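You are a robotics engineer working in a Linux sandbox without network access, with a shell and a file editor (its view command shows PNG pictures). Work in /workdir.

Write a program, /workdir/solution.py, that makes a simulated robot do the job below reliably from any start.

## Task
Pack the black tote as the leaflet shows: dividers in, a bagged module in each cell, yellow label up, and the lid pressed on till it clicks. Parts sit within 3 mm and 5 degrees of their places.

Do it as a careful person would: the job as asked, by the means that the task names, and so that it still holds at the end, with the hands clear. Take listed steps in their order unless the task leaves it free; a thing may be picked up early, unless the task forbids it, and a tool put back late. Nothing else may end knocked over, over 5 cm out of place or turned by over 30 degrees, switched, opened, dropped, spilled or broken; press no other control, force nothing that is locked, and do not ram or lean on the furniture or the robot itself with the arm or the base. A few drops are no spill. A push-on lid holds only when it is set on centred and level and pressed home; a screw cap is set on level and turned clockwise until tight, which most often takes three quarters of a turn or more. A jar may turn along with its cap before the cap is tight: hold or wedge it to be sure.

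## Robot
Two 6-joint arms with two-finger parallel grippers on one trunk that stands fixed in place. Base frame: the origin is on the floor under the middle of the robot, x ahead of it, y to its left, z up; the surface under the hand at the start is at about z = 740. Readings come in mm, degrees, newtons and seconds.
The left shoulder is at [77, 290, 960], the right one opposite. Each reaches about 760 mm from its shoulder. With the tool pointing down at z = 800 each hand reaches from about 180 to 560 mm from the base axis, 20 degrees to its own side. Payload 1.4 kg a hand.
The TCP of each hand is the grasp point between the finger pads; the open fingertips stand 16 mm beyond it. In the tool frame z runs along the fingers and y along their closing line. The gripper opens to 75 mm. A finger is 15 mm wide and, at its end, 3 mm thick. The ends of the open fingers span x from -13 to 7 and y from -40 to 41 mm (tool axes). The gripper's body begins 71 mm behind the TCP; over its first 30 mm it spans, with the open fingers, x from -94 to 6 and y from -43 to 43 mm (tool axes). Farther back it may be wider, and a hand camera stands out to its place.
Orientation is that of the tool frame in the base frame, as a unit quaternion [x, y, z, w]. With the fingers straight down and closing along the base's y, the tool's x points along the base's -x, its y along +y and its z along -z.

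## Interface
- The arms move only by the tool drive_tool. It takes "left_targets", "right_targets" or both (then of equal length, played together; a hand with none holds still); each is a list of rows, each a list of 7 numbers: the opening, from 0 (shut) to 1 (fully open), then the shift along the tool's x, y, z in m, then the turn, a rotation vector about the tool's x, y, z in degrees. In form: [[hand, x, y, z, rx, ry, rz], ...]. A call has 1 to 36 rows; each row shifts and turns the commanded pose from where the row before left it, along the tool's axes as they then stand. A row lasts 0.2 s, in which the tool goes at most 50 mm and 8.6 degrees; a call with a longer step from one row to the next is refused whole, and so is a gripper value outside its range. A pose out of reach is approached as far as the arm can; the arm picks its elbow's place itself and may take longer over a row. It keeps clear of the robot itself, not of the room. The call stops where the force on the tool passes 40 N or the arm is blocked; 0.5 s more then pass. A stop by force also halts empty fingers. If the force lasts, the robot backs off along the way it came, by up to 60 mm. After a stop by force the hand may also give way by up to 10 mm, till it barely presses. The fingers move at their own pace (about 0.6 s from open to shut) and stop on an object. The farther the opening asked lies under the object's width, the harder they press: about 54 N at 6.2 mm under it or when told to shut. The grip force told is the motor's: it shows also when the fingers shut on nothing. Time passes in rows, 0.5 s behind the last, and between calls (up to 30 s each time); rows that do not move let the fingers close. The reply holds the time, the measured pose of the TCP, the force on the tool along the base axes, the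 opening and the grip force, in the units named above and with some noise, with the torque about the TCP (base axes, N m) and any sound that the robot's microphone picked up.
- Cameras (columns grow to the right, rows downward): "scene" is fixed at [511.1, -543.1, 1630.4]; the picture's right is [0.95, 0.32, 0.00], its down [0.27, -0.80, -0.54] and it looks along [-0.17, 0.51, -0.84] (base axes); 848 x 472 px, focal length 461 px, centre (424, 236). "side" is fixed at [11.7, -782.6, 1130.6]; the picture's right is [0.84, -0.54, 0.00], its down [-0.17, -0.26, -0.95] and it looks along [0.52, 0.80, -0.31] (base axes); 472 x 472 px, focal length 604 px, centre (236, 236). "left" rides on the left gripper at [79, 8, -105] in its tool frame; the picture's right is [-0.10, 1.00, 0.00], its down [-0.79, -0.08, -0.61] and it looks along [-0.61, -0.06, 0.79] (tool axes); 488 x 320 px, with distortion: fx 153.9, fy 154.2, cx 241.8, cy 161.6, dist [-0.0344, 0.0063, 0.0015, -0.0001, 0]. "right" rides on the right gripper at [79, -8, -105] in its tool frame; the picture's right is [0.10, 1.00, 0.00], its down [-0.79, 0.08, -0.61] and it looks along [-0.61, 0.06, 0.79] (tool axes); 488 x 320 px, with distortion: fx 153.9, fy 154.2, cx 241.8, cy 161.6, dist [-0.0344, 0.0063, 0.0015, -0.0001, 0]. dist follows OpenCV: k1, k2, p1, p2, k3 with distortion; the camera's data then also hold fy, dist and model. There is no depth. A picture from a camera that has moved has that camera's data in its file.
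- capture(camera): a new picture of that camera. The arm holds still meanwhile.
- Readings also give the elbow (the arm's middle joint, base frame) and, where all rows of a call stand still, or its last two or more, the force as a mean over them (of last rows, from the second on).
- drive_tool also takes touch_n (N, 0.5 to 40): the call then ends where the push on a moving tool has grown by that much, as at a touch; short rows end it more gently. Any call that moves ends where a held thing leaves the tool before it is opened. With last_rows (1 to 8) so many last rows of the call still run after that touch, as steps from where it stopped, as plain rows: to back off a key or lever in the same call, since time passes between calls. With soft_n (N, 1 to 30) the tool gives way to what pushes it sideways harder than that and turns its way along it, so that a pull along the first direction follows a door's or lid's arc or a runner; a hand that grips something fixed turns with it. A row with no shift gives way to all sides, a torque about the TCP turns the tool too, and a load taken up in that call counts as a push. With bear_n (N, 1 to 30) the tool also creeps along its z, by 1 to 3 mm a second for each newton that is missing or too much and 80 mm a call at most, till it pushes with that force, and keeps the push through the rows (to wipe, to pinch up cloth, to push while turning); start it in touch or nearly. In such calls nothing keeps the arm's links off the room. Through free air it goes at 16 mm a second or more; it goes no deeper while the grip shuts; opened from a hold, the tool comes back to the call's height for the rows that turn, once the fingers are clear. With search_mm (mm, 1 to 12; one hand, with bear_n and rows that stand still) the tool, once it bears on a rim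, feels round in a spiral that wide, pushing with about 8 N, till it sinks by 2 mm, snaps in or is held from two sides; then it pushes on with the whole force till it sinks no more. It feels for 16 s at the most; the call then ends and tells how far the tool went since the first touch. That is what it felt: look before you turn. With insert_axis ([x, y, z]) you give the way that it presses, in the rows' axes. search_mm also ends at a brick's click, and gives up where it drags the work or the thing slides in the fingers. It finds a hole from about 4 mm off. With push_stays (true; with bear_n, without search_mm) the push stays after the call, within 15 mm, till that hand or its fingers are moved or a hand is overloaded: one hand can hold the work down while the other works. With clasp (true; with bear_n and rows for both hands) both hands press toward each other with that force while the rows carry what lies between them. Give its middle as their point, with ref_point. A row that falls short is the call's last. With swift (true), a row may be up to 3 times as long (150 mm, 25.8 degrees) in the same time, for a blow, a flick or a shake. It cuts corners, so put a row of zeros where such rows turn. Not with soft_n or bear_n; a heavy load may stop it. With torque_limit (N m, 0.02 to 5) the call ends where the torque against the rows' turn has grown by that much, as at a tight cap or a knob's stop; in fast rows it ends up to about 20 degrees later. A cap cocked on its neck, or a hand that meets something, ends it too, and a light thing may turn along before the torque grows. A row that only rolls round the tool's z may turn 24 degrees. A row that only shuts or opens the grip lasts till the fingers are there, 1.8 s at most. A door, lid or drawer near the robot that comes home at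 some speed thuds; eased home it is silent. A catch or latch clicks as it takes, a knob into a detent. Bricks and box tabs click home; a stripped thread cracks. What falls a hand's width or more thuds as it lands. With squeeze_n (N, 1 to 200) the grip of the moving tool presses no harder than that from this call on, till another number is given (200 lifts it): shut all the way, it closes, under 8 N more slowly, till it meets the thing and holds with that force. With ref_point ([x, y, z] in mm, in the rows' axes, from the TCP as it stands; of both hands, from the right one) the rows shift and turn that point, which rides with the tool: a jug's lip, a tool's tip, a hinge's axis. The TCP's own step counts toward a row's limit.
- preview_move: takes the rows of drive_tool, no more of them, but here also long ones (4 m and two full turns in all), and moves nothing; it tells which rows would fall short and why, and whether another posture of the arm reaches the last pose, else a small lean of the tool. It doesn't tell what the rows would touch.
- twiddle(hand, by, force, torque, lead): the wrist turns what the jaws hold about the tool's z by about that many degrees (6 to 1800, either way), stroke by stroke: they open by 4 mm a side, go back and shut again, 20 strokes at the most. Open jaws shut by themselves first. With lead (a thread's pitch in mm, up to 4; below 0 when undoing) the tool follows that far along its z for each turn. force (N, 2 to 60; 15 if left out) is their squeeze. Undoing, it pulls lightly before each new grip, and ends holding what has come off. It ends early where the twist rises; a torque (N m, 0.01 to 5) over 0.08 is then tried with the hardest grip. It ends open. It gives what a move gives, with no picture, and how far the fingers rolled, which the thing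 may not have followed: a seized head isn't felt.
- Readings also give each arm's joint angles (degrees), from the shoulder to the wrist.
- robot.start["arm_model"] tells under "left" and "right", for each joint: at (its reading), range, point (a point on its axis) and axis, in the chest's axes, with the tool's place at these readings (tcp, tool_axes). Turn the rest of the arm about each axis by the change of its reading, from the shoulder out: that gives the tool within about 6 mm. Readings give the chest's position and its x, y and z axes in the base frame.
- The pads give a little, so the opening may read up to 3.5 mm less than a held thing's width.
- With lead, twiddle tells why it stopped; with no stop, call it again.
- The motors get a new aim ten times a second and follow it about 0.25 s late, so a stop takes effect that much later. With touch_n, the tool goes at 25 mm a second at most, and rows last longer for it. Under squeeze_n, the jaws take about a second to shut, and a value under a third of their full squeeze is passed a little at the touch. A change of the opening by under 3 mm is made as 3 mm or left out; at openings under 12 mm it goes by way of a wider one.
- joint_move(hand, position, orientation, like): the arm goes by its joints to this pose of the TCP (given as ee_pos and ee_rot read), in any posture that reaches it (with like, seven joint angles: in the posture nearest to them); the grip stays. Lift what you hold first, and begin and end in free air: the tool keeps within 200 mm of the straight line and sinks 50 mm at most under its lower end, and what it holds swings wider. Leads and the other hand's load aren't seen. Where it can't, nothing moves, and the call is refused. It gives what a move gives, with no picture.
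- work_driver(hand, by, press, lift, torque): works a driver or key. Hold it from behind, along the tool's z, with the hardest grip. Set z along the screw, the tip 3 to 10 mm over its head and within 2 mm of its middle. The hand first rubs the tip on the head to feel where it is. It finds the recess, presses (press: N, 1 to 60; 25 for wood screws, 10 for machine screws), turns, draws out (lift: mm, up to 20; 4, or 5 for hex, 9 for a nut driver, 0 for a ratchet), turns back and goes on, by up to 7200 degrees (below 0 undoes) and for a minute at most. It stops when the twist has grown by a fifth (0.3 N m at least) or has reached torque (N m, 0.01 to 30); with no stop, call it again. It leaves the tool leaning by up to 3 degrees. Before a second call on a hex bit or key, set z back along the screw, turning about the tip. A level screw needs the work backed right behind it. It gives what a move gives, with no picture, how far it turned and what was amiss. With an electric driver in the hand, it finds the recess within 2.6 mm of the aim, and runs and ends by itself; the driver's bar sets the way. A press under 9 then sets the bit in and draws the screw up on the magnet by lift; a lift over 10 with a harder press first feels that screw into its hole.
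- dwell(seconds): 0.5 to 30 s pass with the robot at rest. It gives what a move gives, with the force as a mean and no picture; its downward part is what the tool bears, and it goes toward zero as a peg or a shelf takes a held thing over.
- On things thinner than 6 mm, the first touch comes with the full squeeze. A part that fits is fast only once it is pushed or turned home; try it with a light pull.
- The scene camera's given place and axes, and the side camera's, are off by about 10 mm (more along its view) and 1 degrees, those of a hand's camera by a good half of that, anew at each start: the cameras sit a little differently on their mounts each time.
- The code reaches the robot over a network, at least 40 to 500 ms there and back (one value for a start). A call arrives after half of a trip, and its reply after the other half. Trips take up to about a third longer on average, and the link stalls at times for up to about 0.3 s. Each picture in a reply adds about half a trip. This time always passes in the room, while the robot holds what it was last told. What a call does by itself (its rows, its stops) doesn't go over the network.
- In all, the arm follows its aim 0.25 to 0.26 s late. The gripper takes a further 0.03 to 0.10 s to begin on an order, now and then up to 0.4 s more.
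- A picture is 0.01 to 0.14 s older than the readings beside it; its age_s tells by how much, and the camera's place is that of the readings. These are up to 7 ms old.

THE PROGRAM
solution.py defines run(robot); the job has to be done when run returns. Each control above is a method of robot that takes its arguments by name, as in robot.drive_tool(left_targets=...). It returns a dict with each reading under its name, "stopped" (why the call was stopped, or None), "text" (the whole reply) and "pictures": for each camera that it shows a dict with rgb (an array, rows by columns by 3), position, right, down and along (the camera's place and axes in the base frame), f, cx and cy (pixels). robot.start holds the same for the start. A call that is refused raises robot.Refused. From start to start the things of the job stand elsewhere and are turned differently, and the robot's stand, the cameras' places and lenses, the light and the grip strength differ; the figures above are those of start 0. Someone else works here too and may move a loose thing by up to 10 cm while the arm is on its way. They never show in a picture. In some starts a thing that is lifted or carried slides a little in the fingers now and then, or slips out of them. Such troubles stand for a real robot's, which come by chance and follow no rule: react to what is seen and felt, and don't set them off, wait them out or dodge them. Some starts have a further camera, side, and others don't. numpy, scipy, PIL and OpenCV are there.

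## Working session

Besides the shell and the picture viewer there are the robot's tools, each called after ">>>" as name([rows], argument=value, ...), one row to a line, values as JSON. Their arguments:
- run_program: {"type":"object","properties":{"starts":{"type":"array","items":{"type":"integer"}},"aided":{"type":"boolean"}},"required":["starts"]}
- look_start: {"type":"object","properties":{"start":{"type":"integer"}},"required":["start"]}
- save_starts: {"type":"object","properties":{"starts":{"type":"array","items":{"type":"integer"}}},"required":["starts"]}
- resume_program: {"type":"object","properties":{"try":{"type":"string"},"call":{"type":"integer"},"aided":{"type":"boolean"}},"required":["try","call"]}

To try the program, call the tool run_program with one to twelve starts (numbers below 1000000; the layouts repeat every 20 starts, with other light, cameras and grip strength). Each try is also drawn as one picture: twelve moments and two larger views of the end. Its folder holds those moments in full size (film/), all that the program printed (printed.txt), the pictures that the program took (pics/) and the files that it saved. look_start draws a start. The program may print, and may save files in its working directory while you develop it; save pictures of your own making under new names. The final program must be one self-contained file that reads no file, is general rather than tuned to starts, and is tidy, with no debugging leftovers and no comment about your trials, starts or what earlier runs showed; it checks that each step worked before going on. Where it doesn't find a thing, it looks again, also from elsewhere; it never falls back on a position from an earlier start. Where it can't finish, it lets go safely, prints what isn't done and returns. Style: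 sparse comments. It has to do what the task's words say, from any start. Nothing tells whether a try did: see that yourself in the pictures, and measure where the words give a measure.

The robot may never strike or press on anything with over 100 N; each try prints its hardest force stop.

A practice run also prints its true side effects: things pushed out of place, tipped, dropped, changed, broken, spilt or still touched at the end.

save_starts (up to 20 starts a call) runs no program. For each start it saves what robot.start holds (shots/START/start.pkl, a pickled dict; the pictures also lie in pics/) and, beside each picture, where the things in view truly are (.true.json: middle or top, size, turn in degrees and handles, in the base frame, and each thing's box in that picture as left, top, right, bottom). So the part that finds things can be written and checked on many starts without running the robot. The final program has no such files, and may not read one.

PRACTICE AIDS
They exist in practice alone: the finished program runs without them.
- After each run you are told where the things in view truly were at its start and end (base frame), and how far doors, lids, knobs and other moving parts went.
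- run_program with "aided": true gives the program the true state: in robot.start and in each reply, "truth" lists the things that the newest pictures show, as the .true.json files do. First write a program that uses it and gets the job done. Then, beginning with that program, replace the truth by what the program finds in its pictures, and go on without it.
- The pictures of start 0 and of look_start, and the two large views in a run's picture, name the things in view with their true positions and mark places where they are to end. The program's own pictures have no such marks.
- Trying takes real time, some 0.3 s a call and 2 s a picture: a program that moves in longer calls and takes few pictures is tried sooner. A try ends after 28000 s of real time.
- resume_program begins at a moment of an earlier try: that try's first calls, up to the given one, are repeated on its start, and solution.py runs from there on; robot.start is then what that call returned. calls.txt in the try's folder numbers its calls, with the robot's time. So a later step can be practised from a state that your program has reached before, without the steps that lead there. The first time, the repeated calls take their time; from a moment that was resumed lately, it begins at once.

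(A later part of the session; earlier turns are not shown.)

```bash
cd /workdir && cat src/a_head.py src/b_kinematics.py src/c_shapes.py src/c_things.py src/f_arm.py
```

```text
"""Packs the transit tote: short divider, three long dividers, eight bagged modules, lid."""
import collections
import contextlib
import functools
import itertools
import re

import cv2
import numpy as np
from scipy.spatial import ConvexHull
from scipy.spatial.transform import Rotation

TABLE = 740.0
SIDE = {'left': 1, 'right': -1}


# ---------------------------------------------------------------- poses (4 x 4, mm and degrees)

def pose(p=(0, 0, 0), rot=(0, 0, 0)):
    T = np.eye(4)
    T[:3, :3] = rot if np.ndim(rot) == 2 else Rotation.from_rotvec(rot, degrees=True).as_matrix()
    T[:3, 3] = p
    return T


def shift(x=0.0, y=0.0, z=0.0):
    return pose((x, y, z))


def turn(x=0.0, y=0.0, z=0.0):
    return pose(rot=(x, y, z))


def inv(T):
    return pose(-T[:3, :3].T @ T[:3, 3], T[:3, :3].T)


def apply(T, points):
    return np.asarray(points, float) @ T[:3, :3].T + T[:3, 3]


def twist(T):
    """Shift and rotation vector of a pose, as six numbers."""
    return np.r_[T[:3, 3], Rotation.from_matrix(T[:3, :3]).as_rotvec(degrees=True)]


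def lever(T):
    """Turns a small twist of a frame into that of one fixed at T in it."""
    back, arm = T[:3, :3].T, np.radians(np.cross(np.eye(3), T[:3, 3]).T)
    return np.block([[back, back @ arm], [0 * back, back]])


def yaw_of(T):
    return np.degrees(np.arctan2(T[1, 0], T[0, 0]))


def unit(v):
    return v / np.maximum(np.linalg.norm(v, axis=-1, keepdims=True), 1e-9)


def raised(T, z):
    return shift(z=z - T[2, 3]) @ T


def squared(T):
    """The pose turned about its origin till its steepest axis is upright."""
    axis = np.abs(T[2, :3]).argmax()
    normal = T[:3, axis] * np.sign(T[2, axis])
    return pose(T[:3, 3], turn(*np.degrees(np.cross(normal, (0, 0, 1))))[:3, :3] @ T[:3, :3])


def cheapest(option):
    return option[0]


DOWN = turn(y=180)



def camera_pose(picture):
    axes = np.array([picture['right'], picture['down'], picture['along']]).T
    return pose(picture['position'], Rotation.from_matrix(axes).as_matrix())


# ---------------------------------------------------------------- arm geometry

LOW = np.array([-148.0, -88, 31, -88, 2, -118])  # the elbow is kept from going straight
HIGH = np.array([173.0, 118, 175, 88, 178, 118])
UPPER_ARM, FOREARM, BEND = 264.0, np.hypot(245, 60), np.degrees(np.arctan2(60, 245))


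def forward(side, q):
    """The tool's pose at these joint angles, and its twist for one degree of each joint."""
    points = np.array([[60, 0, 960], [80, 0, 960], [80, 0, 1224], [325, 0, 1284], [325, 0, 1210], [325, 0, 1210.0]])
    points[:, 1] = 300 * side
    axes = np.array([[0, 0, -side], [0, 1, 0], [0, 1, 0], [0, 1, 0], [side, 0, 0], [0, 0, side]], float)
    chain = np.eye(4)
    for j, angle in enumerate(q - np.array([0, 0, 90, 90, 90, 0])):
        step = shift(*points[j]) @ turn(*axes[j] * angle) @ shift(*-points[j])
        points[j], axes[j] = apply(chain, points[j]), chain[:3, :3] @ axes[j]
        chain = chain @ step
    T = chain @ shift(281, 300 * side, 1043.7) @ DOWN
    moves = np.radians(np.cross(axes, T[:3, 3] - points))
    return T, np.hstack([moves @ T[:3, :3], axes @ T[:3, :3]]).T


def inverse(side, T):
    """Joint angles for one or many poses. Beyond the arm's length the elbow's angle goes on falling."""
    x, y, z = T[..., :3, 0], T[..., :3, 1], T[..., :3, 2]
    wrist = T[..., :3, 3] - 44 * x - 166.3 * z - [60, 300 * side, 960]
    heading = np.arctan2(wrist[..., 1], wrist[..., 0])
    out = np.stack([np.cos(heading), np.sin(heading), 0 * heading], -1)
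    tilt = np.arctan2((z * out).sum(-1), -z[..., 2])
    u = (wrist * out).sum(-1) - 20 - 74 * np.sin(tilt)
    w = wrist[..., 2] + 74 * np.cos(tilt)
    cosine = (u * u + w * w - UPPER_ARM ** 2 - FOREARM ** 2) / (2 * UPPER_ARM * FOREARM)
    elbow = np.arccos(np.clip(cosine, -1, 1))
    shoulder = np.arctan2(u, w) - np.arctan2(FOREARM * np.sin(elbow), UPPER_ARM + FOREARM * np.cos(elbow))
    axis = out * np.cos(tilt)[..., None] + np.sin(tilt)[..., None] * [0, 0, 1]
    q = np.degrees(np.stack([-side * heading, shoulder, elbow - np.maximum(cosine - 1, 0), np.pi - tilt - shoulder - elbow,
                             side * np.arcsin(np.cross(out, z)[..., 2]),
                             side * np.arctan2(-(y * axis).sum(-1), -(x * axis).sum(-1))], -1))
    return q + [0, 0, BEND, -BEND, 90, 0]


def leeway_of(q):
    """Degrees left to the nearest joint limit."""
    return np.minimum(q - LOW, HIGH - q).min(-1)

# ---------------------------------------------------------------- shapes

class Solid:
    """A convex body of one colour. Its outline is fitted to pictures unless it is only in the way."""

    def __init__(self, points, colour, outline=True, opaque=True):
        hull = ConvexHull(points)
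        self.colour, self.outline, self.opaque = colour, outline, opaque
        self.points = hull.points[hull.vertices]
        self.middle = self.points.mean(0)
        self.radius = np.linalg.norm(self.points - self.middle, axis=1).max()
        self.planes, face = np.unique(hull.equations.round(5) + 0.0, axis=0, return_inverse=True)
        face = face.ravel()
        edges = [(*np.delete(corners, k), face[i], face[j])
                 for i, corners in enumerate(hull.simplices)
                 for k, j in enumerate(hull.neighbors[i]) if face[i] < face[j]]
        edges = np.array(edges)
        self.ends, self.faces = hull.points[edges[:, :2]], edges[:, 2:]

    def silhouette(self, eye):
        front = self.planes[:, :3] @ eye + self.planes[:, 3] > 0
        return self.ends[front[self.faces[:, 0]] != front[self.faces[:, 1]]]

    def facing(self, eye):
        """Whether a flat solid on a body's face is seen from outside, and not edge on."""
        axis = np.ptp(self.points, axis=0).argmin()
        return unit(eye - self.middle)[axis] * np.sign(self.middle[axis]) > 0.25

    def cone(self, eye):
        """A ray can meet it only if it gets this far toward its middle."""
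        clear = np.sum((self.middle - eye) ** 2) - self.radius ** 2
        return np.sqrt(clear) if clear > 0 else -np.inf

    def depth(self, eye, rays):
        """How far along each ray it is entered; infinite where it is missed."""
        gap = self.planes[:, :3] @ eye + self.planes[:, 3]
        rate = rays @ self.planes[:, :3].T
        t = -gap / np.where(np.abs(rate) < 1e-9, 1e-9, rate)
        near = np.where(rate < 0, t, -np.inf).max(1)
        far = np.where(rate >= 0, t, np.inf).min(1)
        return np.where((near < far) & (far > 0), np.maximum(near, 0), np.inf)

    def distance(self, points):
        return (points @ self.planes[:, :3].T + self.planes[:, 3]).max(-1)


def corners(xs, ys, zs):
    xs, ys, zs = [(-v, v) if np.isscalar(v) else v for v in (xs, ys, zs)]
    return np.array(list(itertools.product(xs, ys, zs)), float)


def box(xs, ys, zs, colour, **options):
    return Solid(corners(xs, ys, zs), colour, **options)


def rounded_box(x, y, zs, radius, colour, **options):
    angles = np.radians([0, 30, 60, 90])
    return Solid(np.vstack([corners(x - radius * (1 - np.cos(a)), y - radius * (1 - np.sin(a)), zs) for a in angles]), colour, **options)


class Thing:
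    """Solids at a place in the room, or in the frame of a parent: a holder, the tote or a hand."""

    def __init__(self, name='', solids=(), parent=None, place=np.eye(4), leeway=(1, 1, 0, 0, 0, 0.6)):
        self.name, self.solids, self.parent, self.place = name, solids, parent, place
        self.leeway = np.array(leeway, float)

    @property
    def T(self):
        return self.place if self.parent is None else self.parent.T @ self.place

    def nudge(self, step):
        self.place = self.place @ pose(step[:3], step[3:])


def clearance(points, things):
    gaps = [100]
    for thing in things:
        local = apply(inv(thing.T), points)
        gaps += [solid.distance(local).min() for solid in thing.solids if solid.opaque]
    return min(gaps)


def moved(solids, T):
    return [Solid(apply(T, s.points), s.colour, s.outline, s.opaque) for s in solids]


def card(length):
    points = np.vstack([corners(length / 2, 1.5, (22, 52)), corners(length / 2 - 3.5, 1.5, (0,))])
    return [Solid(points, 'card'), box(length / 2, 1.5, (51.99, 52.05), 'card top')]


def bagged_module(radius=4.3):
    cut = 0.29 * radius
    insets = [*itertools.permutations((0, radius, radius)), *itertools.permutations((cut, cut, radius))]
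    points = np.vstack([corners(39 - a, 10.5 - b, (c, 58 - c)) for a, b, c in set(insets)])
    labels = [box(21.9, 5.35, (57.99, 58.05), 'label')] + [box(22, (10.49 * s, 10.55 * s), (38.8, 51.4), 'label') for s in (1, -1)]
    return [Solid(points, 'bag')] + labels


@functools.lru_cache(64)
def finger_pair(gap):
    # z, thickness, back edge's x, inner face's y
    sections = [(16, 2.6, -3.2, 0), (4.6, 5.3, -13, -0.2), (-8.8, 7.4, -25.4, 0.5), (-42.8, 21.3, -57.5, 3), (-64, 27, -75, 3)]
    solids = []
    for side in (1, -1):
        rings = [corners((back, 6.7), side * (gap / 2 + np.array([inner, thick])), (z,)) for z, thick, back, inner in sections]
        solids += [Solid(np.vstack(pair), 'finger', outline=k < 3) for k, pair in enumerate(zip(rings, rings[1:]))]
    return solids


# Origins lie in the middle of the underside, with x along the length.
FLOOR, CARD_TOP, RIB_TOP, RIM = TABLE + np.array([7, 59, 62, 71])
TOTE = ([rounded_box(92.3, 63.3, (18, 70.6), 3.8, 'black', opaque=False), box(42.4, (63.49, 63.55), (33, 49), 'label')]
        + [box((89.5 * s, 92.2 * s), 60.5, (3, 70.5), 'black', outline=False) for s in (1, -1)]
        + [box(89.5, (60.5 * s, 63.2 * s), (3, 70.5), 'black', outline=False) for s in (1, -1)]
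        + [box(89.5, 60.5, (3, 6.5), 'black', outline=False)])
NEST = [box(108.2, 79, (0, 3), 'grey')]
LID = [box(96, 67, (0, 12), 'blue'), box(30, 6, (12, 37), 'blue', outline=False)]
CARD_HOLDER = [box(70, 74, (0, 6), 'grey')] + [box((36 * s, 50 * s), 62, (6, 22), 'grey', outline=False) for s in (1, -1)]
BAG_HOLDER = [box(101, 101, (0, 5), 'black')] + [box(95, (y - 14, y + 14), (5, 15), 'black', outline=False) for y in (-81, -27, 27, 81)]
MODULE = bagged_module()
PALM = [box((-94, 9), 52, (-105, -62), 'finger'), box((-80, -8), 36, (-200, -100), 'finger')]
CAMERA = [box((62, 98), 26, (-125, -88), 'finger')]
SURROUNDINGS = [box(900, 900, (-100, 0), ''), box(500, (-700, -510), (0, 900), ''),
                Solid(np.vstack([corners((110, 400), 330, (0,)), corners((205, 400), 330, (265,))]), '')]


# ---------------------------------------------------------------- arms

class Offsets:
    """What the joints truly have beyond their readings."""

    def __init__(self):
        self.place = np.zeros(6)

    def nudge(self, step):
        self.place = self.place + step


class Arm:
    """Moves a tool to true poses, by way of what has been learnt of its readings' errors."""

    SAG = np.array([1.6, 1.6, 1.6, 0.4, 0.4, 0.4])
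    PLAY = np.array([0.4, 0.4, 0.3, 0.08, 0.08, 0.08])

    def __init__(self, robot, hand, belief):
        self.robot, self.hand, self.side, self.belief = robot, hand, SIDE[hand], belief
        self.offsets, self.sag, self.camera = Offsets(), Thing(), Thing(parent=self)
        self.fingers = Thing('fingers', parent=self)
        self.nominal = shift(60, 300 * self.side, 960)
        self.shoulder, self.slack = Thing(place=self.nominal), np.zeros(6)
        self.opening, self.held, self.width, self.other, self.clicked = 1.0, None, 0, None, False
        belief.add(self.shoulder, [7, 5, 6, 0.5, 1.4, 0.5])
        belief.add(self.offsets, [1.0, 1.5, 1.0, 2.3, 1.6, 2.6])
        belief.add(self.sag, self.SAG)
        belief.add(self.camera, [4, 4, 6, 0.5, 0.5, 0.5])
        self.q = self.angles(robot.start)
        self.note(robot.start)
        self.aimed = self.read
        self.mount = self.camera.place = inv(self.read) @ camera_pose(robot.start['pictures'][hand])
        self.gains = white_balance(robot.start['pictures'][hand])

    def angles(self, reply):
        return np.delete(reply[self.hand + '_joint angles'], 2)

    def note(self, reply):
        self.reply = reply
        self.read = pose(reply[self.hand + '_ee_pos'], Rotation.from_quat(reply[self.hand + '_ee_rot']).as_matrix())
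        self.gap = reply[self.hand + '_finger_gap']
        self.force = np.array(reply[self.hand + '_force'])
        travel = np.linalg.norm(self.angles(reply) - self.q)
        self.slack[0] = np.clip(self.slack[0] - (self.angles(reply) - self.q)[0], -0.11, 0.11)
        self.q = self.angles(reply)
        if travel > 0.15:
            kept = np.exp(-travel / 120)
            self.sag.place = pose(*(kept * twist(self.sag.place)).reshape(2, 3))
            self.belief.fade(self.sag, kept, np.hypot(self.SAG * np.sqrt(1 - kept ** 2), self.PLAY))
        self.bare, self.solved = inv(forward(self.side, self.q)[0]), None
        self.fingers.solids = finger_pair(self.gap)

    @property
    def T(self):
        if self.solved is not self.offsets.place:
            self.solved = self.offsets.place
            self.chain, self.jacobian = forward(self.side, self.q + self.solved + self.slack)
        return self.shoulder.place @ inv(self.nominal) @ self.read @ self.bare @ self.chain @ self.sag.place

    def joints_for(self, T):
        T = self.nominal @ inv(self.shoulder.place) @ T @ inv(self.sag.place)
        return inverse(self.side, T) - self.offsets.place - self.slack

    def margin(self, T):
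        return leeway_of(self.joints_for(T))

    def lowest(self, T):
        """The height of the lowest corner of the hand and of what it holds."""
        points = [solid.points for solid in self.fingers.solids + CAMERA + PALM]
        if self.held:
            points.append(apply(self.held.place, self.held.solids[0].points))
        return apply(T, np.vstack(points))[:, 2].min()

    def reading_for(self, T):
        return self.read @ self.bare @ forward(self.side, self.joints_for(T))[0]

    def drive(self, poses, gain=(0.4, 0.4, 0.2), **options):
        """Plays these readings as rows. Tells why the arm stopped early, if it did.

        Friction leaves the arm a little off its aim; the gain is the share of that which the next move makes up for.
        """
        steps = [twist(inv(a) @ b) for a, b in zip([self.aimed, *poses], poses)]
        rows = [[float(v) for v in (self.opening, *step[:3] / 1000, *step[3:])] for step in steps]
        elbow = self.q[2]
        for first in range(0, len(rows), 36):
            reply = self.robot.drive_tool(**{self.hand + '_targets': rows[first:first + 36]}, **options)
            self.note(reply)
            self.clicked |= bool(re.search('heard:.*(snap|click)', reply['text']))
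            stop = reply['stopped'] or 'out of reach' in reply['text']
            if stop:
                break
        # to and from a stretched arm, the hand takes longer to get where it is read
        if min(elbow, self.q[2]) < 50 and abs(elbow - self.q[2]) > 5:
            self.rest(1)
        end = self.read if stop else poses[-1]
        self.aimed = shift(*gain * (self.read - end)[:3, 3]) @ end @ turn(*gain[0] * twist(inv(end) @ self.read)[3:])
        return stop

    @property
    def behind(self):
        """How far the hand is kept above its aim."""
        return self.read[2, 3] - self.aimed[2, 3]

    def drawn_in(self, reading, margin):
        """A reading, moved toward the shoulder to keep the joints from their limits; where that is no help, the wrist gives."""
        heading = np.radians(-self.side * inverse(self.side, reading)[0])
        options = np.repeat(reading[None], 200, 0)
        options[:, :2, 3] -= np.arange(200)[:, None] * [np.cos(heading), np.sin(heading)]
        q = inverse(self.side, options)
        best = q[np.argmax(np.minimum(leeway_of(q), margin) - 0.05 * np.arange(200))]
        return forward(self.side, np.clip(best, LOW + margin, HIGH - margin))[0]

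    def path(self, goals, step, least):
        """Straight lines for the grasp point, as far as the joints allow; nothing dips while the wrist turns."""
        poses = [self.aimed]
        for goal in goals:
            start, end = poses[-1], self.drawn_in(self.reading_for(goal), least)
            q0, q1 = inverse(self.side, start), inverse(self.side, end)
            a, b = forward(self.side, q0)[0], forward(self.side, q1)[0]
            floor, margin = min(self.lowest(start), self.lowest(end)), np.clip(min(leeway_of(q0), leeway_of(q1)) - 1, least, 9)
            count = 1
            for _ in range(12):
                line = []
                for s in np.arange(1, count + 1) / count:
                    slip = (1 - s) * twist(inv(a) @ start)[3:] + s * twist(inv(b) @ end)[3:]
                    T = forward(self.side, q0 + s * (q1 - q0))[0] @ turn(*slip)
                    T[:3, 3] = (1 - s) * start[:3, 3] + s * end[:3, 3]
                    line.append(self.drawn_in(shift(z=max(0, floor - self.lowest(T))) @ T, margin))
                moves = np.array([twist(inv(u) @ v) for u, v in zip([start, *line], line)])
                excess = (np.linalg.norm(moves.reshape(-1, 2, 3), axis=2) / [step, min(8, step / 3)]).max()
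                if excess <= 1:
                    break
                count = min(int(count * excess) + 1, 150)
            poses += line
        return poses[1:]

    def go(self, *goals, step=40, rest=0, margin=0.5, **options):
        poses = self.path(goals, step, margin)
        return self.drive(poses + poses[-1:] * max(rest, len(poses) > 4), **options)

    def settle(self, goal, within):
        """Takes out what friction has left of the way to a pose, without leaning on anything. Gives the distance left."""
        pushed = 0
        for _ in range(5):
            miss = twist(inv(self.T) @ goal)
            pushed += max(0, miss[2])
            if np.linalg.norm(miss * [1, 1, 0.6, 1.5, 1.5, 1.5]) < within or pushed > 25 or self.go(goal, step=20, gain=(0.6, 0.6, 0.6)):
                break
        return np.linalg.norm((self.T - goal)[:3, 3])

    def grip(self, gap, **options):
        self.opening = gap / 75
        self.drive([self.aimed] * 2, gain=(0, 0, 0), **options)

    @property
    def grip_now(self):
        return Grip(inv(self.held.place), self.width)

    def holds(self, width):
        return abs(self.gap - width + 0.8) < 1.7 + 0.03 * width

    def picture(self):
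        return self.masked(View(self.robot.capture(camera=self.hand)['pictures'][self.hand], self.camera))

    def rest(self, seconds=0.5):
        """Lets both arms come to rest, and takes their readings."""
        reply = self.robot.dwell(seconds=seconds)
        self.note(reply)
        self.other.note(reply)

    def masked(self, view):
        view.hidden = {key: np.zeros(view.rgb.shape[:2], np.float32) for key in (False, True)}
        view.hide(PALM, self.T, 3, in_hand=True)
        view.hide(self.fingers.solids, self.T, 2)
        view.hide(self.other.fingers.solids + PALM + CAMERA, self.other.T, 3, in_hand=True)
        if self.held:
            view.hide(self.held.solids, self.held.T, 4)
        return view

    def find_fingers(self, views):
        """Learns from the fingers' outline, before any backgrounds, how the camera sits on the hand."""
        self.camera.place = self.mount
        across, axes = np.arange(-12, 12.1, 2), self.camera.T[:3, :3]
        shifts = corners(across, across, np.arange(-27, 27.1, 3)) @ axes.T
        best = best_shift([self.masked(view) for view in views], self.fingers, [self.fingers], shifts, 1.5)[1]
        self.camera.place = self.mount @ shift(*-best @ axes)
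        self.belief.add(self.camera, [2, 2, 4, 0.5, 0.5, 0.5])
        found = self.belief.fit([(self.masked(view), self.fingers) for view in views], [self.fingers])
        log('fingers', tuple(found[self.fingers]), twist(inv(self.mount) @ self.camera.place))  # dev
        return share(found[self.fingers]) > 0.55
```

```bash
cd /workdir && cat src/h_planning.py src/g_scene.py
```

```text
# ---------------------------------------------------------------- grips and routes

LEANS = np.array(sorted(np.arange(-40, 40.1, 0.25), key=abs))
TILTS = np.array([turn(x=angle) for angle in LEANS])
FLIPS = (np.eye(4), turn(z=180))
PITCHES = (-40, -30, -20, -10, 0, 10, 20, 28, 35, 43, 50, 58, 66, 74)
RELAY = 16  # the cost of a hand-over; a degree of lean at the seat costs 4


class Grip:
    """The tool's pose in a part's frame, and the width between the fingers."""

    def __init__(self, pose, width, cost=0.0):
        self.pose, self.width, self.cost = pose, width, cost
        self.opening = min(width + 21, 75)


def grips(part):
    """Ways to hold a part: by its faces from any edge or, for when it lies flat, by its edges from a face."""
    length, thickness, height = part.size
    sides = [(np.eye(4), height, part.depth, thickness, part.offsets, PITCHES, 0)]
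    if part.colour != 'blue':
        few, depths = (-20, 0, 20, 35, 50), {min(part.depth, thickness - 0.4), 8 if thickness < 8 else 12}
        sides += [(turn(y=180), height, part.depth, thickness, part.offsets, few, 1)]
        sides += [(turn(y=angle), length, part.depth, thickness, (0, -12, 12), few, 1) for angle in (90, -90)]
        sides += [(turn(x=angle), thickness, depth, height, part.offsets, few, 4 - 0.2 * depth) for angle in (90, -90) for depth in depths]
    for side, extent, depth, width, offsets, pitches, cost in sides:
        for flip, offset, pitch in itertools.product(FLIPS, offsets, pitches):
            tool = turn(y=-pitch) @ DOWN
            tip = apply(tool, [(6.7, 0, 16), (-3.2, 0, 16)])[:, 2].min()
            T = part.middle @ side @ flip @ shift(offset, 0, extent / 2 - depth - tip) @ tool
            yield Grip(T, width, cost + 3 * abs(offset) / length + 0.0015 * (pitch - 10) ** 2)


def leaned(arm, place, grasp, pivot=0.0, margin=1.5):
    """The tool's pose for a part at this place, and the least lean about the part's length that brings it in reach."""
    tilts = TILTS.copy()
    tilts[:, :3, 3] = np.reshape(pivot, (-1, 1)) * ([0, 0, 1] - TILTS[:, :3, 2])
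    for count in 1, None:
        poses = place @ tilts[:count] @ grasp
        room = np.minimum(arm.margin(poses), margin)
        if room.max() == margin:
            return poses[room.argmax()], abs(LEANS[room.argmax()])
    return poses[room.argmax()], np.inf


def hand_solids(gap):
    return finger_pair(gap) + CAMERA + PALM


@functools.lru_cache(64)
def hand_points(gap, spacing=3):
    solids = finger_pair(gap) + CAMERA + [box((-94, 6), 50, (-101, -68), '')]
    return np.vstack([np.linspace(a, b, int(np.linalg.norm(b - a) / spacing) + 2) for solid in solids for a, b in solid.ends])


CORE = np.vstack([np.linspace((-44, 0, -240), (-44, 0, -80), 9), np.linspace((-44, 0, -80), (0, 0, 0), 5), (79, 0, -105)])


def room(scene, T, gap, but=None):
    """How far a hand at this pose is from all that stands."""
    standing = [thing for thing in scene.known if thing is not but and not isinstance(thing.parent, Arm)]
    return clearance(apply(T, hand_points(gap)), [scene.surroundings, *standing])


def meeting(giver, given, taken):
    """A pose of a part in the air at which two hands can hold it with these grips, each from its own side."""
    for one, other in (given, taken), (taken, given):
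        points = apply(other.pose, hand_points(other.opening, 8))
        if clearance(points, [Thing(solids=hand_solids(one.opening), place=one.pose)]) < 8:
            return None
    score = np.zeros(len(MEETINGS))
    for arm, grip in (giver, given), (giver.other, taken):
        poses = MEETINGS @ grip.pose
        outward = (poses @ [0, 0, -200, 1])[:, 1] * arm.side
        margin = np.minimum(arm.margin(poses), arm.margin(poses @ shift(z=-80)) + 5)
        score += np.minimum(margin - 20, 0) + 0.3 * np.minimum(outward - 120, 0) + 3 * np.minimum(-poses[:, 2, 2] - 0.5, 0)
    return MEETINGS[score.argmax()] if score.max() > -15 else None


MEETINGS = np.array([shift(x, 0, 930) @ pose(rot=rot) for x in (290, 360) for rot in Rotation.random(3000, random_state=0).as_matrix()])


class Planner:
    """Finds the hands and grips that take one of some like parts to a seat with the least lean.

    The first hand opens by so much more than the part's width, keeps so far from all else, and shuns poses that have failed.
    """

    def __init__(self, scene, parts, seat, watcher, failed, spare, least):
        self.scene, self.parts, self.watcher, self.goal = scene, parts, watcher, scene.tote.T @ seat
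        self.failed, self.spare, self.least = failed, spare, least
        self.holder = next((arm for arm in scene.arms if arm.held), None)
        self.grips = list(grips(parts[0]))
        self.pickable, self.placeable, self.meeting = map(functools.cache, (self.pickable, self.placeable, meeting))

    def starts(self):
        """Cost, hand and grip, and part, for all that are in reach."""
        if self.holder:
            yield 0, (self.holder, self.holder.grip_now), self.holder.held
            return
        for arm, grip, part in itertools.product(self.scene.arms, self.grips, self.parts):
            upward = (part.T @ grip.pose)[2]
            if upward[2] < -0.25 and abs(upward[1]) < 0.75:
                T, lean = leaned(arm, shift(z=10) @ part.T, grip.pose, part.height / 2, 3)
                cost = grip.cost + lean * (6 if part.thickness < 8 < 9 * part.T[2, 2] else 1) + 0.3 * (arm is self.watcher)
                cost += 0.5 * (T[1, 3] * arm.side < 0) + 0.2 * (T[1, 0] * arm.side < 0) + 0.001 * np.hypot(*(T - self.goal)[:2, 3])
                cost += sum(max(0, 4 - 0.05 * np.linalg.norm((T - U) * [60, 60, 60, 1])) for other, U in self.failed if other is arm)
                if cost < 60:
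                    yield cost, (arm, grip), part

    def ends(self, holds):
        """Cost, hand and grip, and half turns of the part, for all that reach the seat."""
        part, entry = self.parts[0], raised(self.goal, max(RIB_TOP, self.goal[2, 3]))
        for (arm, grip), k in itertools.product(holds, range(2)):
            if grip.pose[2, 3] > part.height - 22 and grip.width == part.thickness:
                T, lean = leaned(arm, entry @ FLIPS[k], grip.pose, 0, 1 if arm is self.holder else 3)
                if lean < 15:
                    yield 4 * lean + 0.15 * max(0, 45 - arm.joints_for(T)[2]), (arm, grip), k

    def pickable(self, hold, part):
        arm, grip = hold
        T, least = leaned(arm, part.T, grip.pose, part.height / 2)[0], self.least - 4 * (part.thickness < 8 < grip.width)
        return arm is self.holder or all(room(self.scene, T @ shift(z=-back), min(grip.width + self.spare, 75), part) > least for back in (0, 20))

    def placeable(self, hold, k):
        (arm, grip), part = hold, self.parts[0]
        T = leaned(arm, self.goal @ shift(z=part.drop) @ FLIPS[k], grip.pose, 20)[0]
        return room(self.scene, T, grip.width + 5, part) > (-4 if arm is self.holder else 1)

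    def first_sound(self, routes):
        for route in sorted(routes, key=cheapest):
            _, part, holds, k = route
            if (self.pickable(holds[0], part) and self.placeable(holds[-1], k)
                    and all(self.meeting(*given, taken[1]) is not None for given, taken in zip(holds, holds[1:]))):
                return route
        return None

    def route(self):
        """Cost, part, the hands and grips that it passes through, and its half turns at the seat; or None."""
        starts = list(self.starts())
        ends = list(self.ends([*itertools.product(self.scene.arms, self.grips)] + [start[1] for start in starts if self.holder]))
        direct = self.first_sound(
            (first + last + 0.03 * max(0, abs(twist(inv(part.T) @ self.goal @ FLIPS[k])[5]) - 100), part, [start], k)
            for first, start, part in starts for last, end, k in ends if start == end)
        if direct and direct[0] < RELAY or self.parts[0] is self.scene.lid:
            return direct
        starts, ends = self.shortlist(starts, self.pickable), self.shortlist([(c + hold[1].cost, hold, k) for c, hold, k in ends], self.placeable)
        between = [grip for grip in self.grips if grip.pose[2, 2] > -0.4 and grip.cost < 1.7]
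        routes = [direct] if direct else []
        for arm in self.scene.arms:
            routes += [(first + last + RELAY, part, [start, end], k)
                       for first, start, part in starts[arm] for last, end, k in ends[arm.other]]
            routes += [(first + last + 2 * RELAY + grip.cost, part, [start, (arm.other, grip), end], k)
                       for first, start, part in starts[arm][:25] for last, end, k in ends[arm][:25] for grip in between]
        return self.first_sound(routes)

    def shortlist(self, options, sound):
        """For each hand, the cheapest sound option with each grip."""
        kept = {}
        for option in sorted(options, key=cheapest):
            if option[1] not in kept and sound(*option[1:]):
                kept[option[1]] = option
        return {arm: [option for hold, option in kept.items() if hold[0] is arm] for arm in self.scene.arms}


# ---------------------------------------------------------------- what is where

STANDING, LEANING, LOOSE = (1, 1, 0.2, 0.4, 0.1, 0.8), (1, 1, 0.2, 2.5, 0.1, 0.6), (1, 1, 1, 1, 1, 1)


class Part(Thing):
    """A thing to be packed: how deep, where along it and how hard it is gripped, how far it may drop into its seat, and its play there."""

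    def __init__(self, name, solids, size, depth, offsets, squeeze, drop, play, **where):
        super().__init__(name, solids, **where)
        self.size, self.play = np.array(size, float), np.array(play, float)
        self.length, self.thickness, self.height = size
        self.depth, self.offsets, self.squeeze, self.drop = depth, offsets, squeeze, drop
        self.colour, self.middle = solids[0].colour, shift(z=self.height / 2)
        self.slots, self.last_seen = np.zeros((0, 3)), None

    @property
    def centre(self):
        return (self.T @ self.middle)[:3, 3]


class Scene:
    def __init__(self, robot):
        self.belief = Belief()
        self.arms = [Arm(robot, hand, self.belief) for hand in SIDE]
        self.arms[0].other, self.arms[1].other = self.arms[::-1]
        self.nest = Thing('nest', NEST, leeway=np.zeros(6))
        self.tote = Thing('tote', TOTE, self.nest)
        self.lid = Part('lid', LID, (192, 12, 37), 20, (0,), 200, 0, (1, 1, 0.5, 0.5, 0.3, 1))
        self.card_holder, self.bag_holder = Thing('divider holder', CARD_HOLDER), Thing('bag holder', BAG_HOLDER)
        self.short, *self.longs = [
            Part(name, card(length), (length, 3, 52), 18, (0, -28, 28, -45, 45, -62, 62)[:count], 200, 2, (0.8, 0.4, 0.2, 0.5, 0.1, 0.25),
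                 parent=self.card_holder, place=shift(0, y - 0.2, 6) @ turn(x=lean), leeway=LEANING)
            for name, length, count, y, lean in [('short divider', 119, 5, -54, 3.7)] + [('long divider', 177, 7, y, -3) for y in (-18, 18, 54)]]
        self.short.slots = corners((-31, 0, 31), (0,), (36, 44))
        for part in self.longs:
            part.slots = corners((0,), (0,), (6, 12, 18))
        self.modules = [Part('module', MODULE, (78, 21, 58), 12, (0, -13, 13, -25, 25), 40, 21, (1.5, 1.5, 0.2, 0.4, 0.2, 2),
                             parent=self.bag_holder, place=shift(x, y, 5), leeway=STANDING)
                        for x in (-52, 52) for y in (-81, -27, 27, 81)]
        self.all = [self.nest, self.tote, self.lid, self.card_holder, self.short, *self.longs, self.bag_holder, *self.modules]
        self.colours = {self.lid: 'blue', self.nest: 'black', self.card_holder: 'card', self.bag_holder: 'bag'}

    @property
    def known(self):
        return [thing for thing in self.all if thing in self.belief.members]

    @property
    def top(self):
        """The height of the highest thing on the table."""
        standing = [thing for thing in self.known if not isinstance(thing.parent, Arm)]
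        return max([RIM] + [apply(thing.T, solid.points)[:, 2].max() for thing in standing for solid in thing.solids[:2]])

    @property
    def surroundings(self):
        """The table, the leaflet behind the tote and the rack beside it."""
        return Thing(solids=SURROUNDINGS, place=shift(*self.nest.T[:3, 3]))

    def contents(self, base):
        inside = [thing for thing in self.all if thing.parent is base]
        return inside + [thing for holder in inside for thing in self.contents(holder)]

    def filled(self, part, place):
        """Whether a part like this one is known to be at a place."""
        return any(other.name == part.name and np.linalg.norm(other.centre - (place @ part.middle)[:3, 3]) < 10 for other in self.known)

    def put(self, thing, parent, place, sigma):
        thing.parent, thing.place = parent, place
        self.belief.add(thing, sigma)

    def lodge(self, part, parent, place, leeway, doubt=1.0):
        if isinstance(part.parent, Arm):
            part.parent.held = None
        part.leeway, part.last_seen = np.array(leeway, float), None
        self.put(part, parent, place, doubt * part.leeway)

    def take(self, part, arm, grasp, width):
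        """The fingers have shut on a part: it lies flat between them, and is free to slide along them."""
        slip = twist(inv(arm.T) @ part.T @ grasp) * [1, 0, 1, 0, 1, 0]
        across = np.abs(grasp[:3, 1]) > 0.7
        self.lodge(part, arm, pose(slip[:3], slip[3:]) @ inv(grasp), np.r_[np.where(across, 0.1, 2), np.where(across, 2, 0.3)])
        arm.held, arm.width = part, width

    def lose(self, part):
        self.lodge(part, None, part.T, LOOSE)
        part.last_seen = part.centre[:2]
        self.belief.drop(part)

    def forget(self, thing):
        for member in {thing, *self.contents(thing)} & set(self.belief.members):
            self.belief.drop(member)

    def fit(self, views, fitted, others=None):
        fingers = [view.camera.parent.fingers for view in views]
        things = list(dict.fromkeys(fingers + fitted + (self.known if others is None else others)))
        return self.belief.fit([*zip(views, fingers), *itertools.product(views, fitted)], things)

    def correct(self, views):
        for view in views if self.known else ():
            self.belief.align(view, self.known)
        return self.belief.save(), self.fit(views, self.known)

    def read(self, views):
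        """Corrects all known things by these pictures, except those that they do not bear out."""
        for thing in self.known:
            self.belief.fade(thing, 1.0, 0.15 * thing.leeway)
        start = self.belief.save()
        prior, found = self.correct(views)
        doubtful = [view for view in views if found[view][1] > 20 and share(found[view]) < 0.6]
        if doubtful:
            first = self.belief.save()
            self.belief.restore(start)
            for view in doubtful:
                self.belief.fade(view.camera.parent.sag, 1.0, 4 * Arm.SAG)
            wider, again = self.correct(views)
            log('doubt', *[(tuple(found[view]), tuple(again[view])) for view in doubtful])  # dev
            if sum(share(again[view]) - share(found[view]) for view in doubtful) > 0.1:
                prior, found = wider, again
            else:
                self.belief.restore(first)
        for part in [arm.held for arm in self.arms if arm.held]:
            unmoved, slid = self.belief.save(), self.slid(views, part, 14 if share(found[part]) > 0.4 else 36)
            if np.abs(twist(inv(part.place) @ slid)).max() > 1.5:
                before = part.place  # dev
                self.belief.restore(prior)
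                self.put(part, part.parent, slid, part.leeway)
                wider, again = self.belief.save(), self.fit(views, self.known)
                met, shown = again[part] - found[part]
                if min(met, 2 * met - shown) > 7 + 0.07 * found[part][1]:
                    log('slid', twist(inv(before) @ part.place), tuple(found[part]), tuple(again[part]))  # dev
                    prior, found = wider, again
                else:
                    self.belief.restore(unmoved)
        sound = [thing for thing in self.known if share(found[thing]) > 0.3]
        if any(found[thing][0] > 5 for thing in self.known if thing not in sound):
            self.belief.restore(prior)
            found.update(self.fit(views, sound))
        return found

    def slid(self, views, part, span):
        """The place between the fingers that suits a held part best."""
        place, axes, guesses = part.place, part.parent.T[:3, :3], []
        steps = np.arange(-span, span + 0.1, 1 if span < 20 else 1.5)
        for angle in (0, *[sign * size for size in (2, 4, 7, 10, 14, 18, 22, 27, 32, 38, 44, 50) if size < 2 * span for sign in (1, -1)]):
            part.place = turn(y=angle) @ place
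            score, best = best_shift(views, part, self.known, corners(steps, (0,), steps) @ axes.T, 1.5)
            guesses.append((score - 0.001 * abs(angle), shift(*best @ axes) @ part.place))
        part.place = place
        return max(guesses, key=lambda guess: guess[0])[1]

    def landed(self, views, part):
        """Finds a part, which may have settled anywhere in its play, near its assumed place in the tote."""
        axes = part.T[:3, :3]
        if part in self.modules:
            shifts, doubt = corners((0,), np.arange(-4, 4.1, 0.5), (0,)), part.play
        else:
            shifts, doubt = corners((0,), (0,), np.arange(-1, 9)), np.maximum(part.play, (0, 0, 1.5, 0, 0.7, 0))
        self.put(part, self.tote, part.place @ shift(*best_shift(views, part, self.known, shifts @ axes.T, 1.5)[1] @ axes), doubt)
        return self.fit(views, self.known)

    def retrieve(self, views, part, spot, span):
        """Looks for a part that may lie in any way, in kept views from several sides. Tells whether it was found."""
        others, outcomes = self.known, []
        for view in views:
            self.belief.add(view.camera, 1.5 * Arm.SAG)
        saved = self.belief.save()
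        for place in stray_poses(views, part, [self.surroundings, *others], spot, span):
            for _ in range(2):
                self.put(part, None, place, 5 * part.leeway)
                (met, shown), place = self.belief.fit([(view, part) for view in views], [part, *others])[part], part.T
                self.belief.restore(saved)
            slots = sum(np.sum(1 - view.sample(view.maps['card'], view.project(apply(place, part.slots)), 1.0)) for view in views)
            log('lying', part.name, met, shown, slots, part.centre, part.T[2, :3])  # dev
            possible = part.centre[2] > TABLE - 4 and (part is not self.lid or place[2, 2] > 0) and not self.filled(part, place)
            if possible and met > max(50, 0.5 * shown):
                outcomes.append((shown - 2 * met - 4 * slots, place))
        for view in views:
            self.belief.drop(view.camera)
        if outcomes:
            self.lay(part, min(outcomes, key=cheapest)[1])
        return bool(outcomes)

    def lay(self, part, place):
        """Enters a loose part. One that seems to lie nearly flat on a free patch of the table does so exactly."""
        flat, points = squared(place @ part.middle) @ inv(part.middle), skin(part.solids[0], 100)[0]
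        drop, upright = apply(flat, points)[:, 2].min() - TABLE, np.abs(flat[2, :3]).round()
        if np.abs(place[2, :3]).max() > 0.99 and drop < 7 and clearance(apply(shift(z=1.5 - drop) @ flat, points), self.known) > -1:
            self.lodge(part, None, shift(z=-drop) @ flat, np.r_[1 - upright, upright], 2)
        else:
            self.lodge(part, None, place, LOOSE, 2)

    def search(self, view, base, yaws=np.arange(0, 360, 7.5)):
        """Looks for a thing, with all that stands in it, anywhere in a picture. Gives its likeliest spot, if any."""
        inside, others = self.contents(base), self.known
        group = Thing('', base.solids + [solid for thing in inside for solid in moved(thing.solids, inv(base.T) @ thing.T)], base)
        colour = self.colours[base]
        points = np.vstack([solid.points for solid in group.solids if solid.colour == colour])
        middle, radius = points.mean(0), np.sqrt(points[:, :2].var(0).sum())
        spots = patches(view, colour, TABLE + middle[2], max(40, 0.75 * radius), others, 2)
        steps, saved, guesses, outcomes = np.arange(-55, 56, 5), self.belief.save(), [], []
        for spot in spots:
            for yaw in yaws:
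                base.place = shift(*spot) @ turn(z=yaw) @ shift(*-middle)
                score, best = best_shift([view], group, [group, *others], corners(steps, steps, (0,)), 5)
                guesses.append((score, shift(*best) @ base.place))
            if max(guess[0] for guess in guesses) > 0.5:
                break
        for _, place in sorted(guesses, key=lambda guess: -guess[0])[:4]:
            self.put(base, None, place, [20, 20, 0, 0, 0, 6])
            found = self.fit([view], [group], others)[group]
            filled = overlap(view, group, [group], colour)[0]
            framed = (np.abs(view.project(apply(base.T, points)) - view.size / 2) < view.size / 2).all(1).mean()
            outcomes.append((filled * found[0] / (found[1] + 15), framed, apply(base.T, middle), self.belief.save()))
            self.belief.restore(saved)
        if not outcomes:
            return None
        score, framed, spot, state = max(outcomes, key=lambda outcome: outcome[0])
        log('search', base.name, score, framed, spot)  # dev
        if score > 0.45 and framed > 0.95:
            self.belief.restore(state)
            if base is self.nest and base.T[1, 0] < 0:
                self.put(base, None, base.place @ turn(z=180), [10, 10, 0, 0, 0, 3])
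            for thing in inside:
                self.belief.add(thing, 0.7 * thing.leeway)
        return spot if score > 0.2 else None
```

```bash
cd /workdir && ls runs | tail -20 && cat dev/calls.py dev/show.py dev/mods.py dev/drops.py dev/m_try.py && grep -n "plan\|SETBACK\|PLACED\|release" runs/024_start14/log.txt | head -70
```

```text
020_start168
020_start17
020_start28
020_start41
021_start0
021_start12
021_start26
021_start3
022_start300
022_start308
023_start10
023_start15
023_start29
023_start3
024_start14
024_start2
024_start37
024_start48
024_start6
024_start9
"""calls.py run hand from to: readings by call, between two looks"""
import sys; sys.path.insert(0,'/workdir/dev')
from lib import *
run=find_run(sys.argv[1]); F=Fake(run); TR=pickle.load(open(f'/workdir/runs/{run}/trace.pkl','rb')); h=sys.argv[2]
a=TR[int(sys.argv[3])]['call']
for n in range(a-1,a+int(sys.argv[4])):
    (name,kw),r=F.L[n]
    if h+'_ee_pos' not in r: continue
    rows=np.array(kw.get(h+'_targets',np.zeros((0,7))))
    near=[(x['name'][:5],x['centre'],x.get('tilt')) for x in r.get('truth',[]) if np.linalg.norm(np.subtract(x['centre'],r[h+'_ee_pos']))<55 and 'holder' not in x['name']]
    print(n,name[:5],len(rows),(rows[:,1:4].sum(0)*1000).round(1),r[h+'_ee_pos'],r[h+'_force'],r[h+'_finger_gap'],np.round(r[h+'_joint angles'][3:5]),near)
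"""show.py run out.png idx [idx...] [-w] [-s S] [-c x0,y0,x1,y1] [-n cols] [-r]: overlays of traced looks"""
import sys; sys.path.insert(0, '/workdir/dev')
from lib import *
import argparse
ap = argparse.ArgumentParser(); ap.add_argument('run'); ap.add_argument('out'); ap.add_argument('idx', type=int, nargs='+')
ap.add_argument('-w', action='store_true'); ap.add_argument('-r', action='store_true'); ap.add_argument('-s', type=int, default=2); ap.add_argument('-c'); ap.add_argument('-n', type=int, default=2)
a = ap.parse_args()
run = find_run(a.run)
F = Fake(run); TR = pickle.load(open(f'/workdir/runs/{run}/trace.pkl', 'rb'))
ims = []
for i in a.idx:
    sc, arm, v = restore(F, TR[i]); things = sc.known
    crop = a.c and [int(x) for x in a.c.split(',')]
    ims.append(draw(v, [] if a.r else things + [arm.fingers], a.s, crop=crop, wire=a.w))
sheet(ims, a.n, a.out, a.idx)
"""mods.py runs: history of the true places of things in the tote, in the tote's frame"""
import sys; sys.path.insert(0,'/workdir/dev')
from lib import *
for key in sys.argv[1:]:
    run=key.split('/')[-1]; F=Fake(run); tote=None; H={}
    for n,(c,r) in enumerate(F.L):
        tr=r.get('truth',[])
        for x in tr:
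            if 'black tote' in x['name']: tote=np.array(x['centre'])
        for x in tr:
            if 'module' in x['name'] and tote is not None:
                d=np.array(x['centre'])-tote
                if abs(d[0])<60 and abs(d[1])<90 and d[2]<0.5:
                    k=(int(np.floor(d[0]/31)),int(np.sign(d[1]))); e=(d[0]-(k[0]+.5)*31, d[1]-43.5*k[1], x['yaw']%180-90)
                    h=H.setdefault(k,[])
                    if not h or np.abs(np.subtract(e,h[-1][1])).max()>1.6: h.append((n,e))
    print(run,' | '.join('%d,%d:'%k+' '.join('%s%+.1f,%+.1f%s'%('@%d '%n if len(h)>1 else '',e[0],e[1],' %+d°'%e[2] if abs(e[2])>1 else '') for n,e in h) for k,h in H.items()))
"""drops.py runs: for each module (lengthwise, lateral; base axes y, x): true offset before opening, after, and the estimates"""
import sys; sys.path.insert(0,'/workdir/dev')
from lib import *
rows=[]
for key in [a for a in sys.argv[1:] if a!='-v']:
    run=key.split('/')[-1]; F=Fake(run); TR=pickle.load(open(f'/workdir/runs/{run}/trace.pkl','rb'))
    tote=None; prev=None
    for i,(a,b) in enumerate(zip(TR,TR[1:])):
        held=[x for x in a['things'] if x[2] and x[0]>8]
        if not held or any(x[2] for x in b['things']): continue
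        k=held[0][0]; hand=held[0][2]
        def true(n):
            tr=F.L[n][1].get('truth',[]); T=[x for x in b['things'] if x[0]==k][0][1]
            m=[x for x in tr if 'module' in x['name']]; t=[x for x in tr if 'black tote' in x['name']]
            if not m or not t: return None
            x=min(m,key=lambda x:np.linalg.norm((x['centre']-T[:3,3])[:2])); return np.r_[np.array(x['centre'])-t[0]['centre'],x.get('tilt',0)]
        def est(t):
            g=lambda k:[x for x in t['things'] if x[0]==k][0]
            tt=g(1)[1]; d=apply(inv(tt)@g(k)[1],[0,0,29]); s=np.sign(tt[1,0]); return np.array([-s*d[1],s*d[0]]),g(k)[3]
        opens=[n for n in range(a['call'],b['call']) if F.L[n][0][0]=='drive_tool' and F.L[n][0][1].get(hand+'_targets',[[0]])[0][0]>0.1]
        if not opens or true(opens[0]-1) is None or true(opens[0]+1) is None or true(a['call']) is None and true(a['call']-1) is None: continue
        t0=true(a['call']) if true(a['call']) is not None else true(a['call']-1)
        t1,t2=true(opens[0]-1),true(opens[0]+1); seat=np.array([(np.floor(t2[0]/31)+.5)*31,43.5*np.sign(t2[1])])
        j=i+2 if i+2<len(TR) and TR[i+2]['call']==b['call']+1 else i+1
        e=est(TR[j]); sg=np.sign(seat)
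        row=np.r_[est(a)[0]-t0[:2],t1[:2]-seat,t2[:2]-t1[:2],t2[:2]-seat,e[0]-t2[:2],t1[2]+1,abs(seat[0])>20]; rows.append(np.r_[row[:10]*np.tile(sg,5),row[10:]])
        if '-v' in sys.argv or np.linalg.norm(row[6:8])>2.6: print(run[4:],i,hand[0],seat,'esterr',row[:2].round(1),'at release',row[2:4],'h',row[10],'tilt',t1[3],'drop',row[4:6],'end',row[6:8],'end esterr',row[8:10].round(1),e[1])
R=np.array(rows)
for nm,m in (('inner',R[:,11]==0),('outer',R[:,11]==1)):
    print(nm,m.sum(),'(outward +) esterr, at release, drop, end, end esterr\n mean',R[m,:11].mean(0),'\n std ',R[m,:11].std(0))


def run(robot):
    robot = Recorder(robot)
    job = resumed(robot, open('/workdir/tmp/from').read().strip()) if robot.start['t'] > 1 else Packer(robot)
    try:
        globals().get('meddle', lambda job: None)(job)
        job.pack()
    except Exception as e:
        import traceback
        print(repr(e)[:200]); log(traceback.format_exc()[-900:])
        robot.dwell(seconds=1); job.look(*job.arms); robot.capture(camera='scene')
    job.report(); job.leave(); robot.save()
10:p4 plan short divider 0.89 (right,[0.0 0.0 51.3],[31.3 -0.0 177.3])
42:p14 release 748.00 [0.2 -0.5 0.7 -0.1 -0.2 -0.0] [-0.4 -0.3 0.4] 26.78
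44:p16 PLACED short divider (133,136) [0.1 -0.2 -0.2 0.2 -0.1 -0.0]
46:p16 plan long divider 2.37 (right,[28.0 -0.0 50.9],[54.1 -0.0 171.7])
75:p26 release 748.00 [-0.2 0.5 1.0 0.1 0.1 -0.1] [0.1 -0.4 0.6] 8.62
77:p28 PLACED long divider (167,176) [-0.1 0.1 0.6 0.0 0.0 -0.0]
79:p28 plan long divider 19.46 (left,[-87.4 -0.0 38.0],[-83.1 -0.0 159.7]) (right,[28.0 -0.0 50.9],[15.7 -0.0 179.3])
83:p30 plan long divider 16.47 (left,[-86.7 -0.0 39.9],[-83.3 -0.0 159.6]) (right,[28.0 -0.0 50.9],[15.7 -0.0 179.3])
88:p36 plan long divider 0.00 (right,[27.5 -0.0 50.9],[15.7 -0.0 179.3])
119:p44 release 748.00 [-1.5 1.0 2.4 0.1 0.5 0.0] [-2.4 -1.3 4.9] 6.24
121:p46 PLACED long divider (153,160) [-0.0 -0.1 0.4 0.2 0.0 -0.1]
123:p46 plan long divider 2.98 (left,[-45.0 0.0 50.3],[0.0 -43.0 0.0])
155:p56 release 748.00 [1.0 0.0 0.5 0.0 -0.1 -0.1] [-5.6 2.4 1.9] 8.29
157:p58 PLACED long divider (94,96) [0.0 0.3 0.4 -0.3 0.3 -0.1]
159:p58 plan module 5.47 (right,[0.0 0.0 60.3],[-61.6 0.0 169.1])
188:p68 SETBACK the module does not go in
189:p68 plan module 0.46 (right,[0.7 -0.0 59.4],[61.8 0.0 -169.0])
210:p74 SETBACK the module does not go in
211:p74 plan module 0.51 (right,[0.6 -0.0 59.4],[61.9 0.0 -169.0])
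232:p80 SETBACK the module does not go in
233:p80 plan module 0.50 (right,[0.6 -0.0 59.5],[61.9 0.1 -169.0])
253:p86 SETBACK the module does not go in
254:p86 plan module 0.48 (right,[0.5 -0.0 59.5],[-61.9 -0.1 169.0])
274:p92 SETBACK the module does not go in
275:p92 plan module 0.44 (right,[0.5 -0.1 59.4],[-61.8 -0.1 169.0])
295:p98 SETBACK the module does not go in
296:p98 plan module 0.60 (right,[0.6 -0.1 59.4],[-61.7 -0.1 169.1])
316:p104 SETBACK the module does not go in
317:p104 plan module 0.62 (right,[0.6 -0.1 59.4],[-61.7 -0.1 169.1])
338:p110 SETBACK the module does not go in
339:p110 plan module 0.58 (right,[0.5 -0.1 59.3],[-61.8 -0.1 169.0])
359:p116 SETBACK the module does not go in
360:p116 plan module 0.64 (right,[0.5 -0.1 59.3],[-61.9 -0.1 169.0])
382:p122 SETBACK the module does not go in
383:p122 plan module 0.68 (right,[0.6 -0.1 59.3],[-61.8 -0.2 169.0])
407:p128 SETBACK the module does not go in
408:p128 plan module 0.73 (right,[0.6 -0.1 59.5],[-61.9 -0.2 169.0])
429:p134 SETBACK the module does not go in
```

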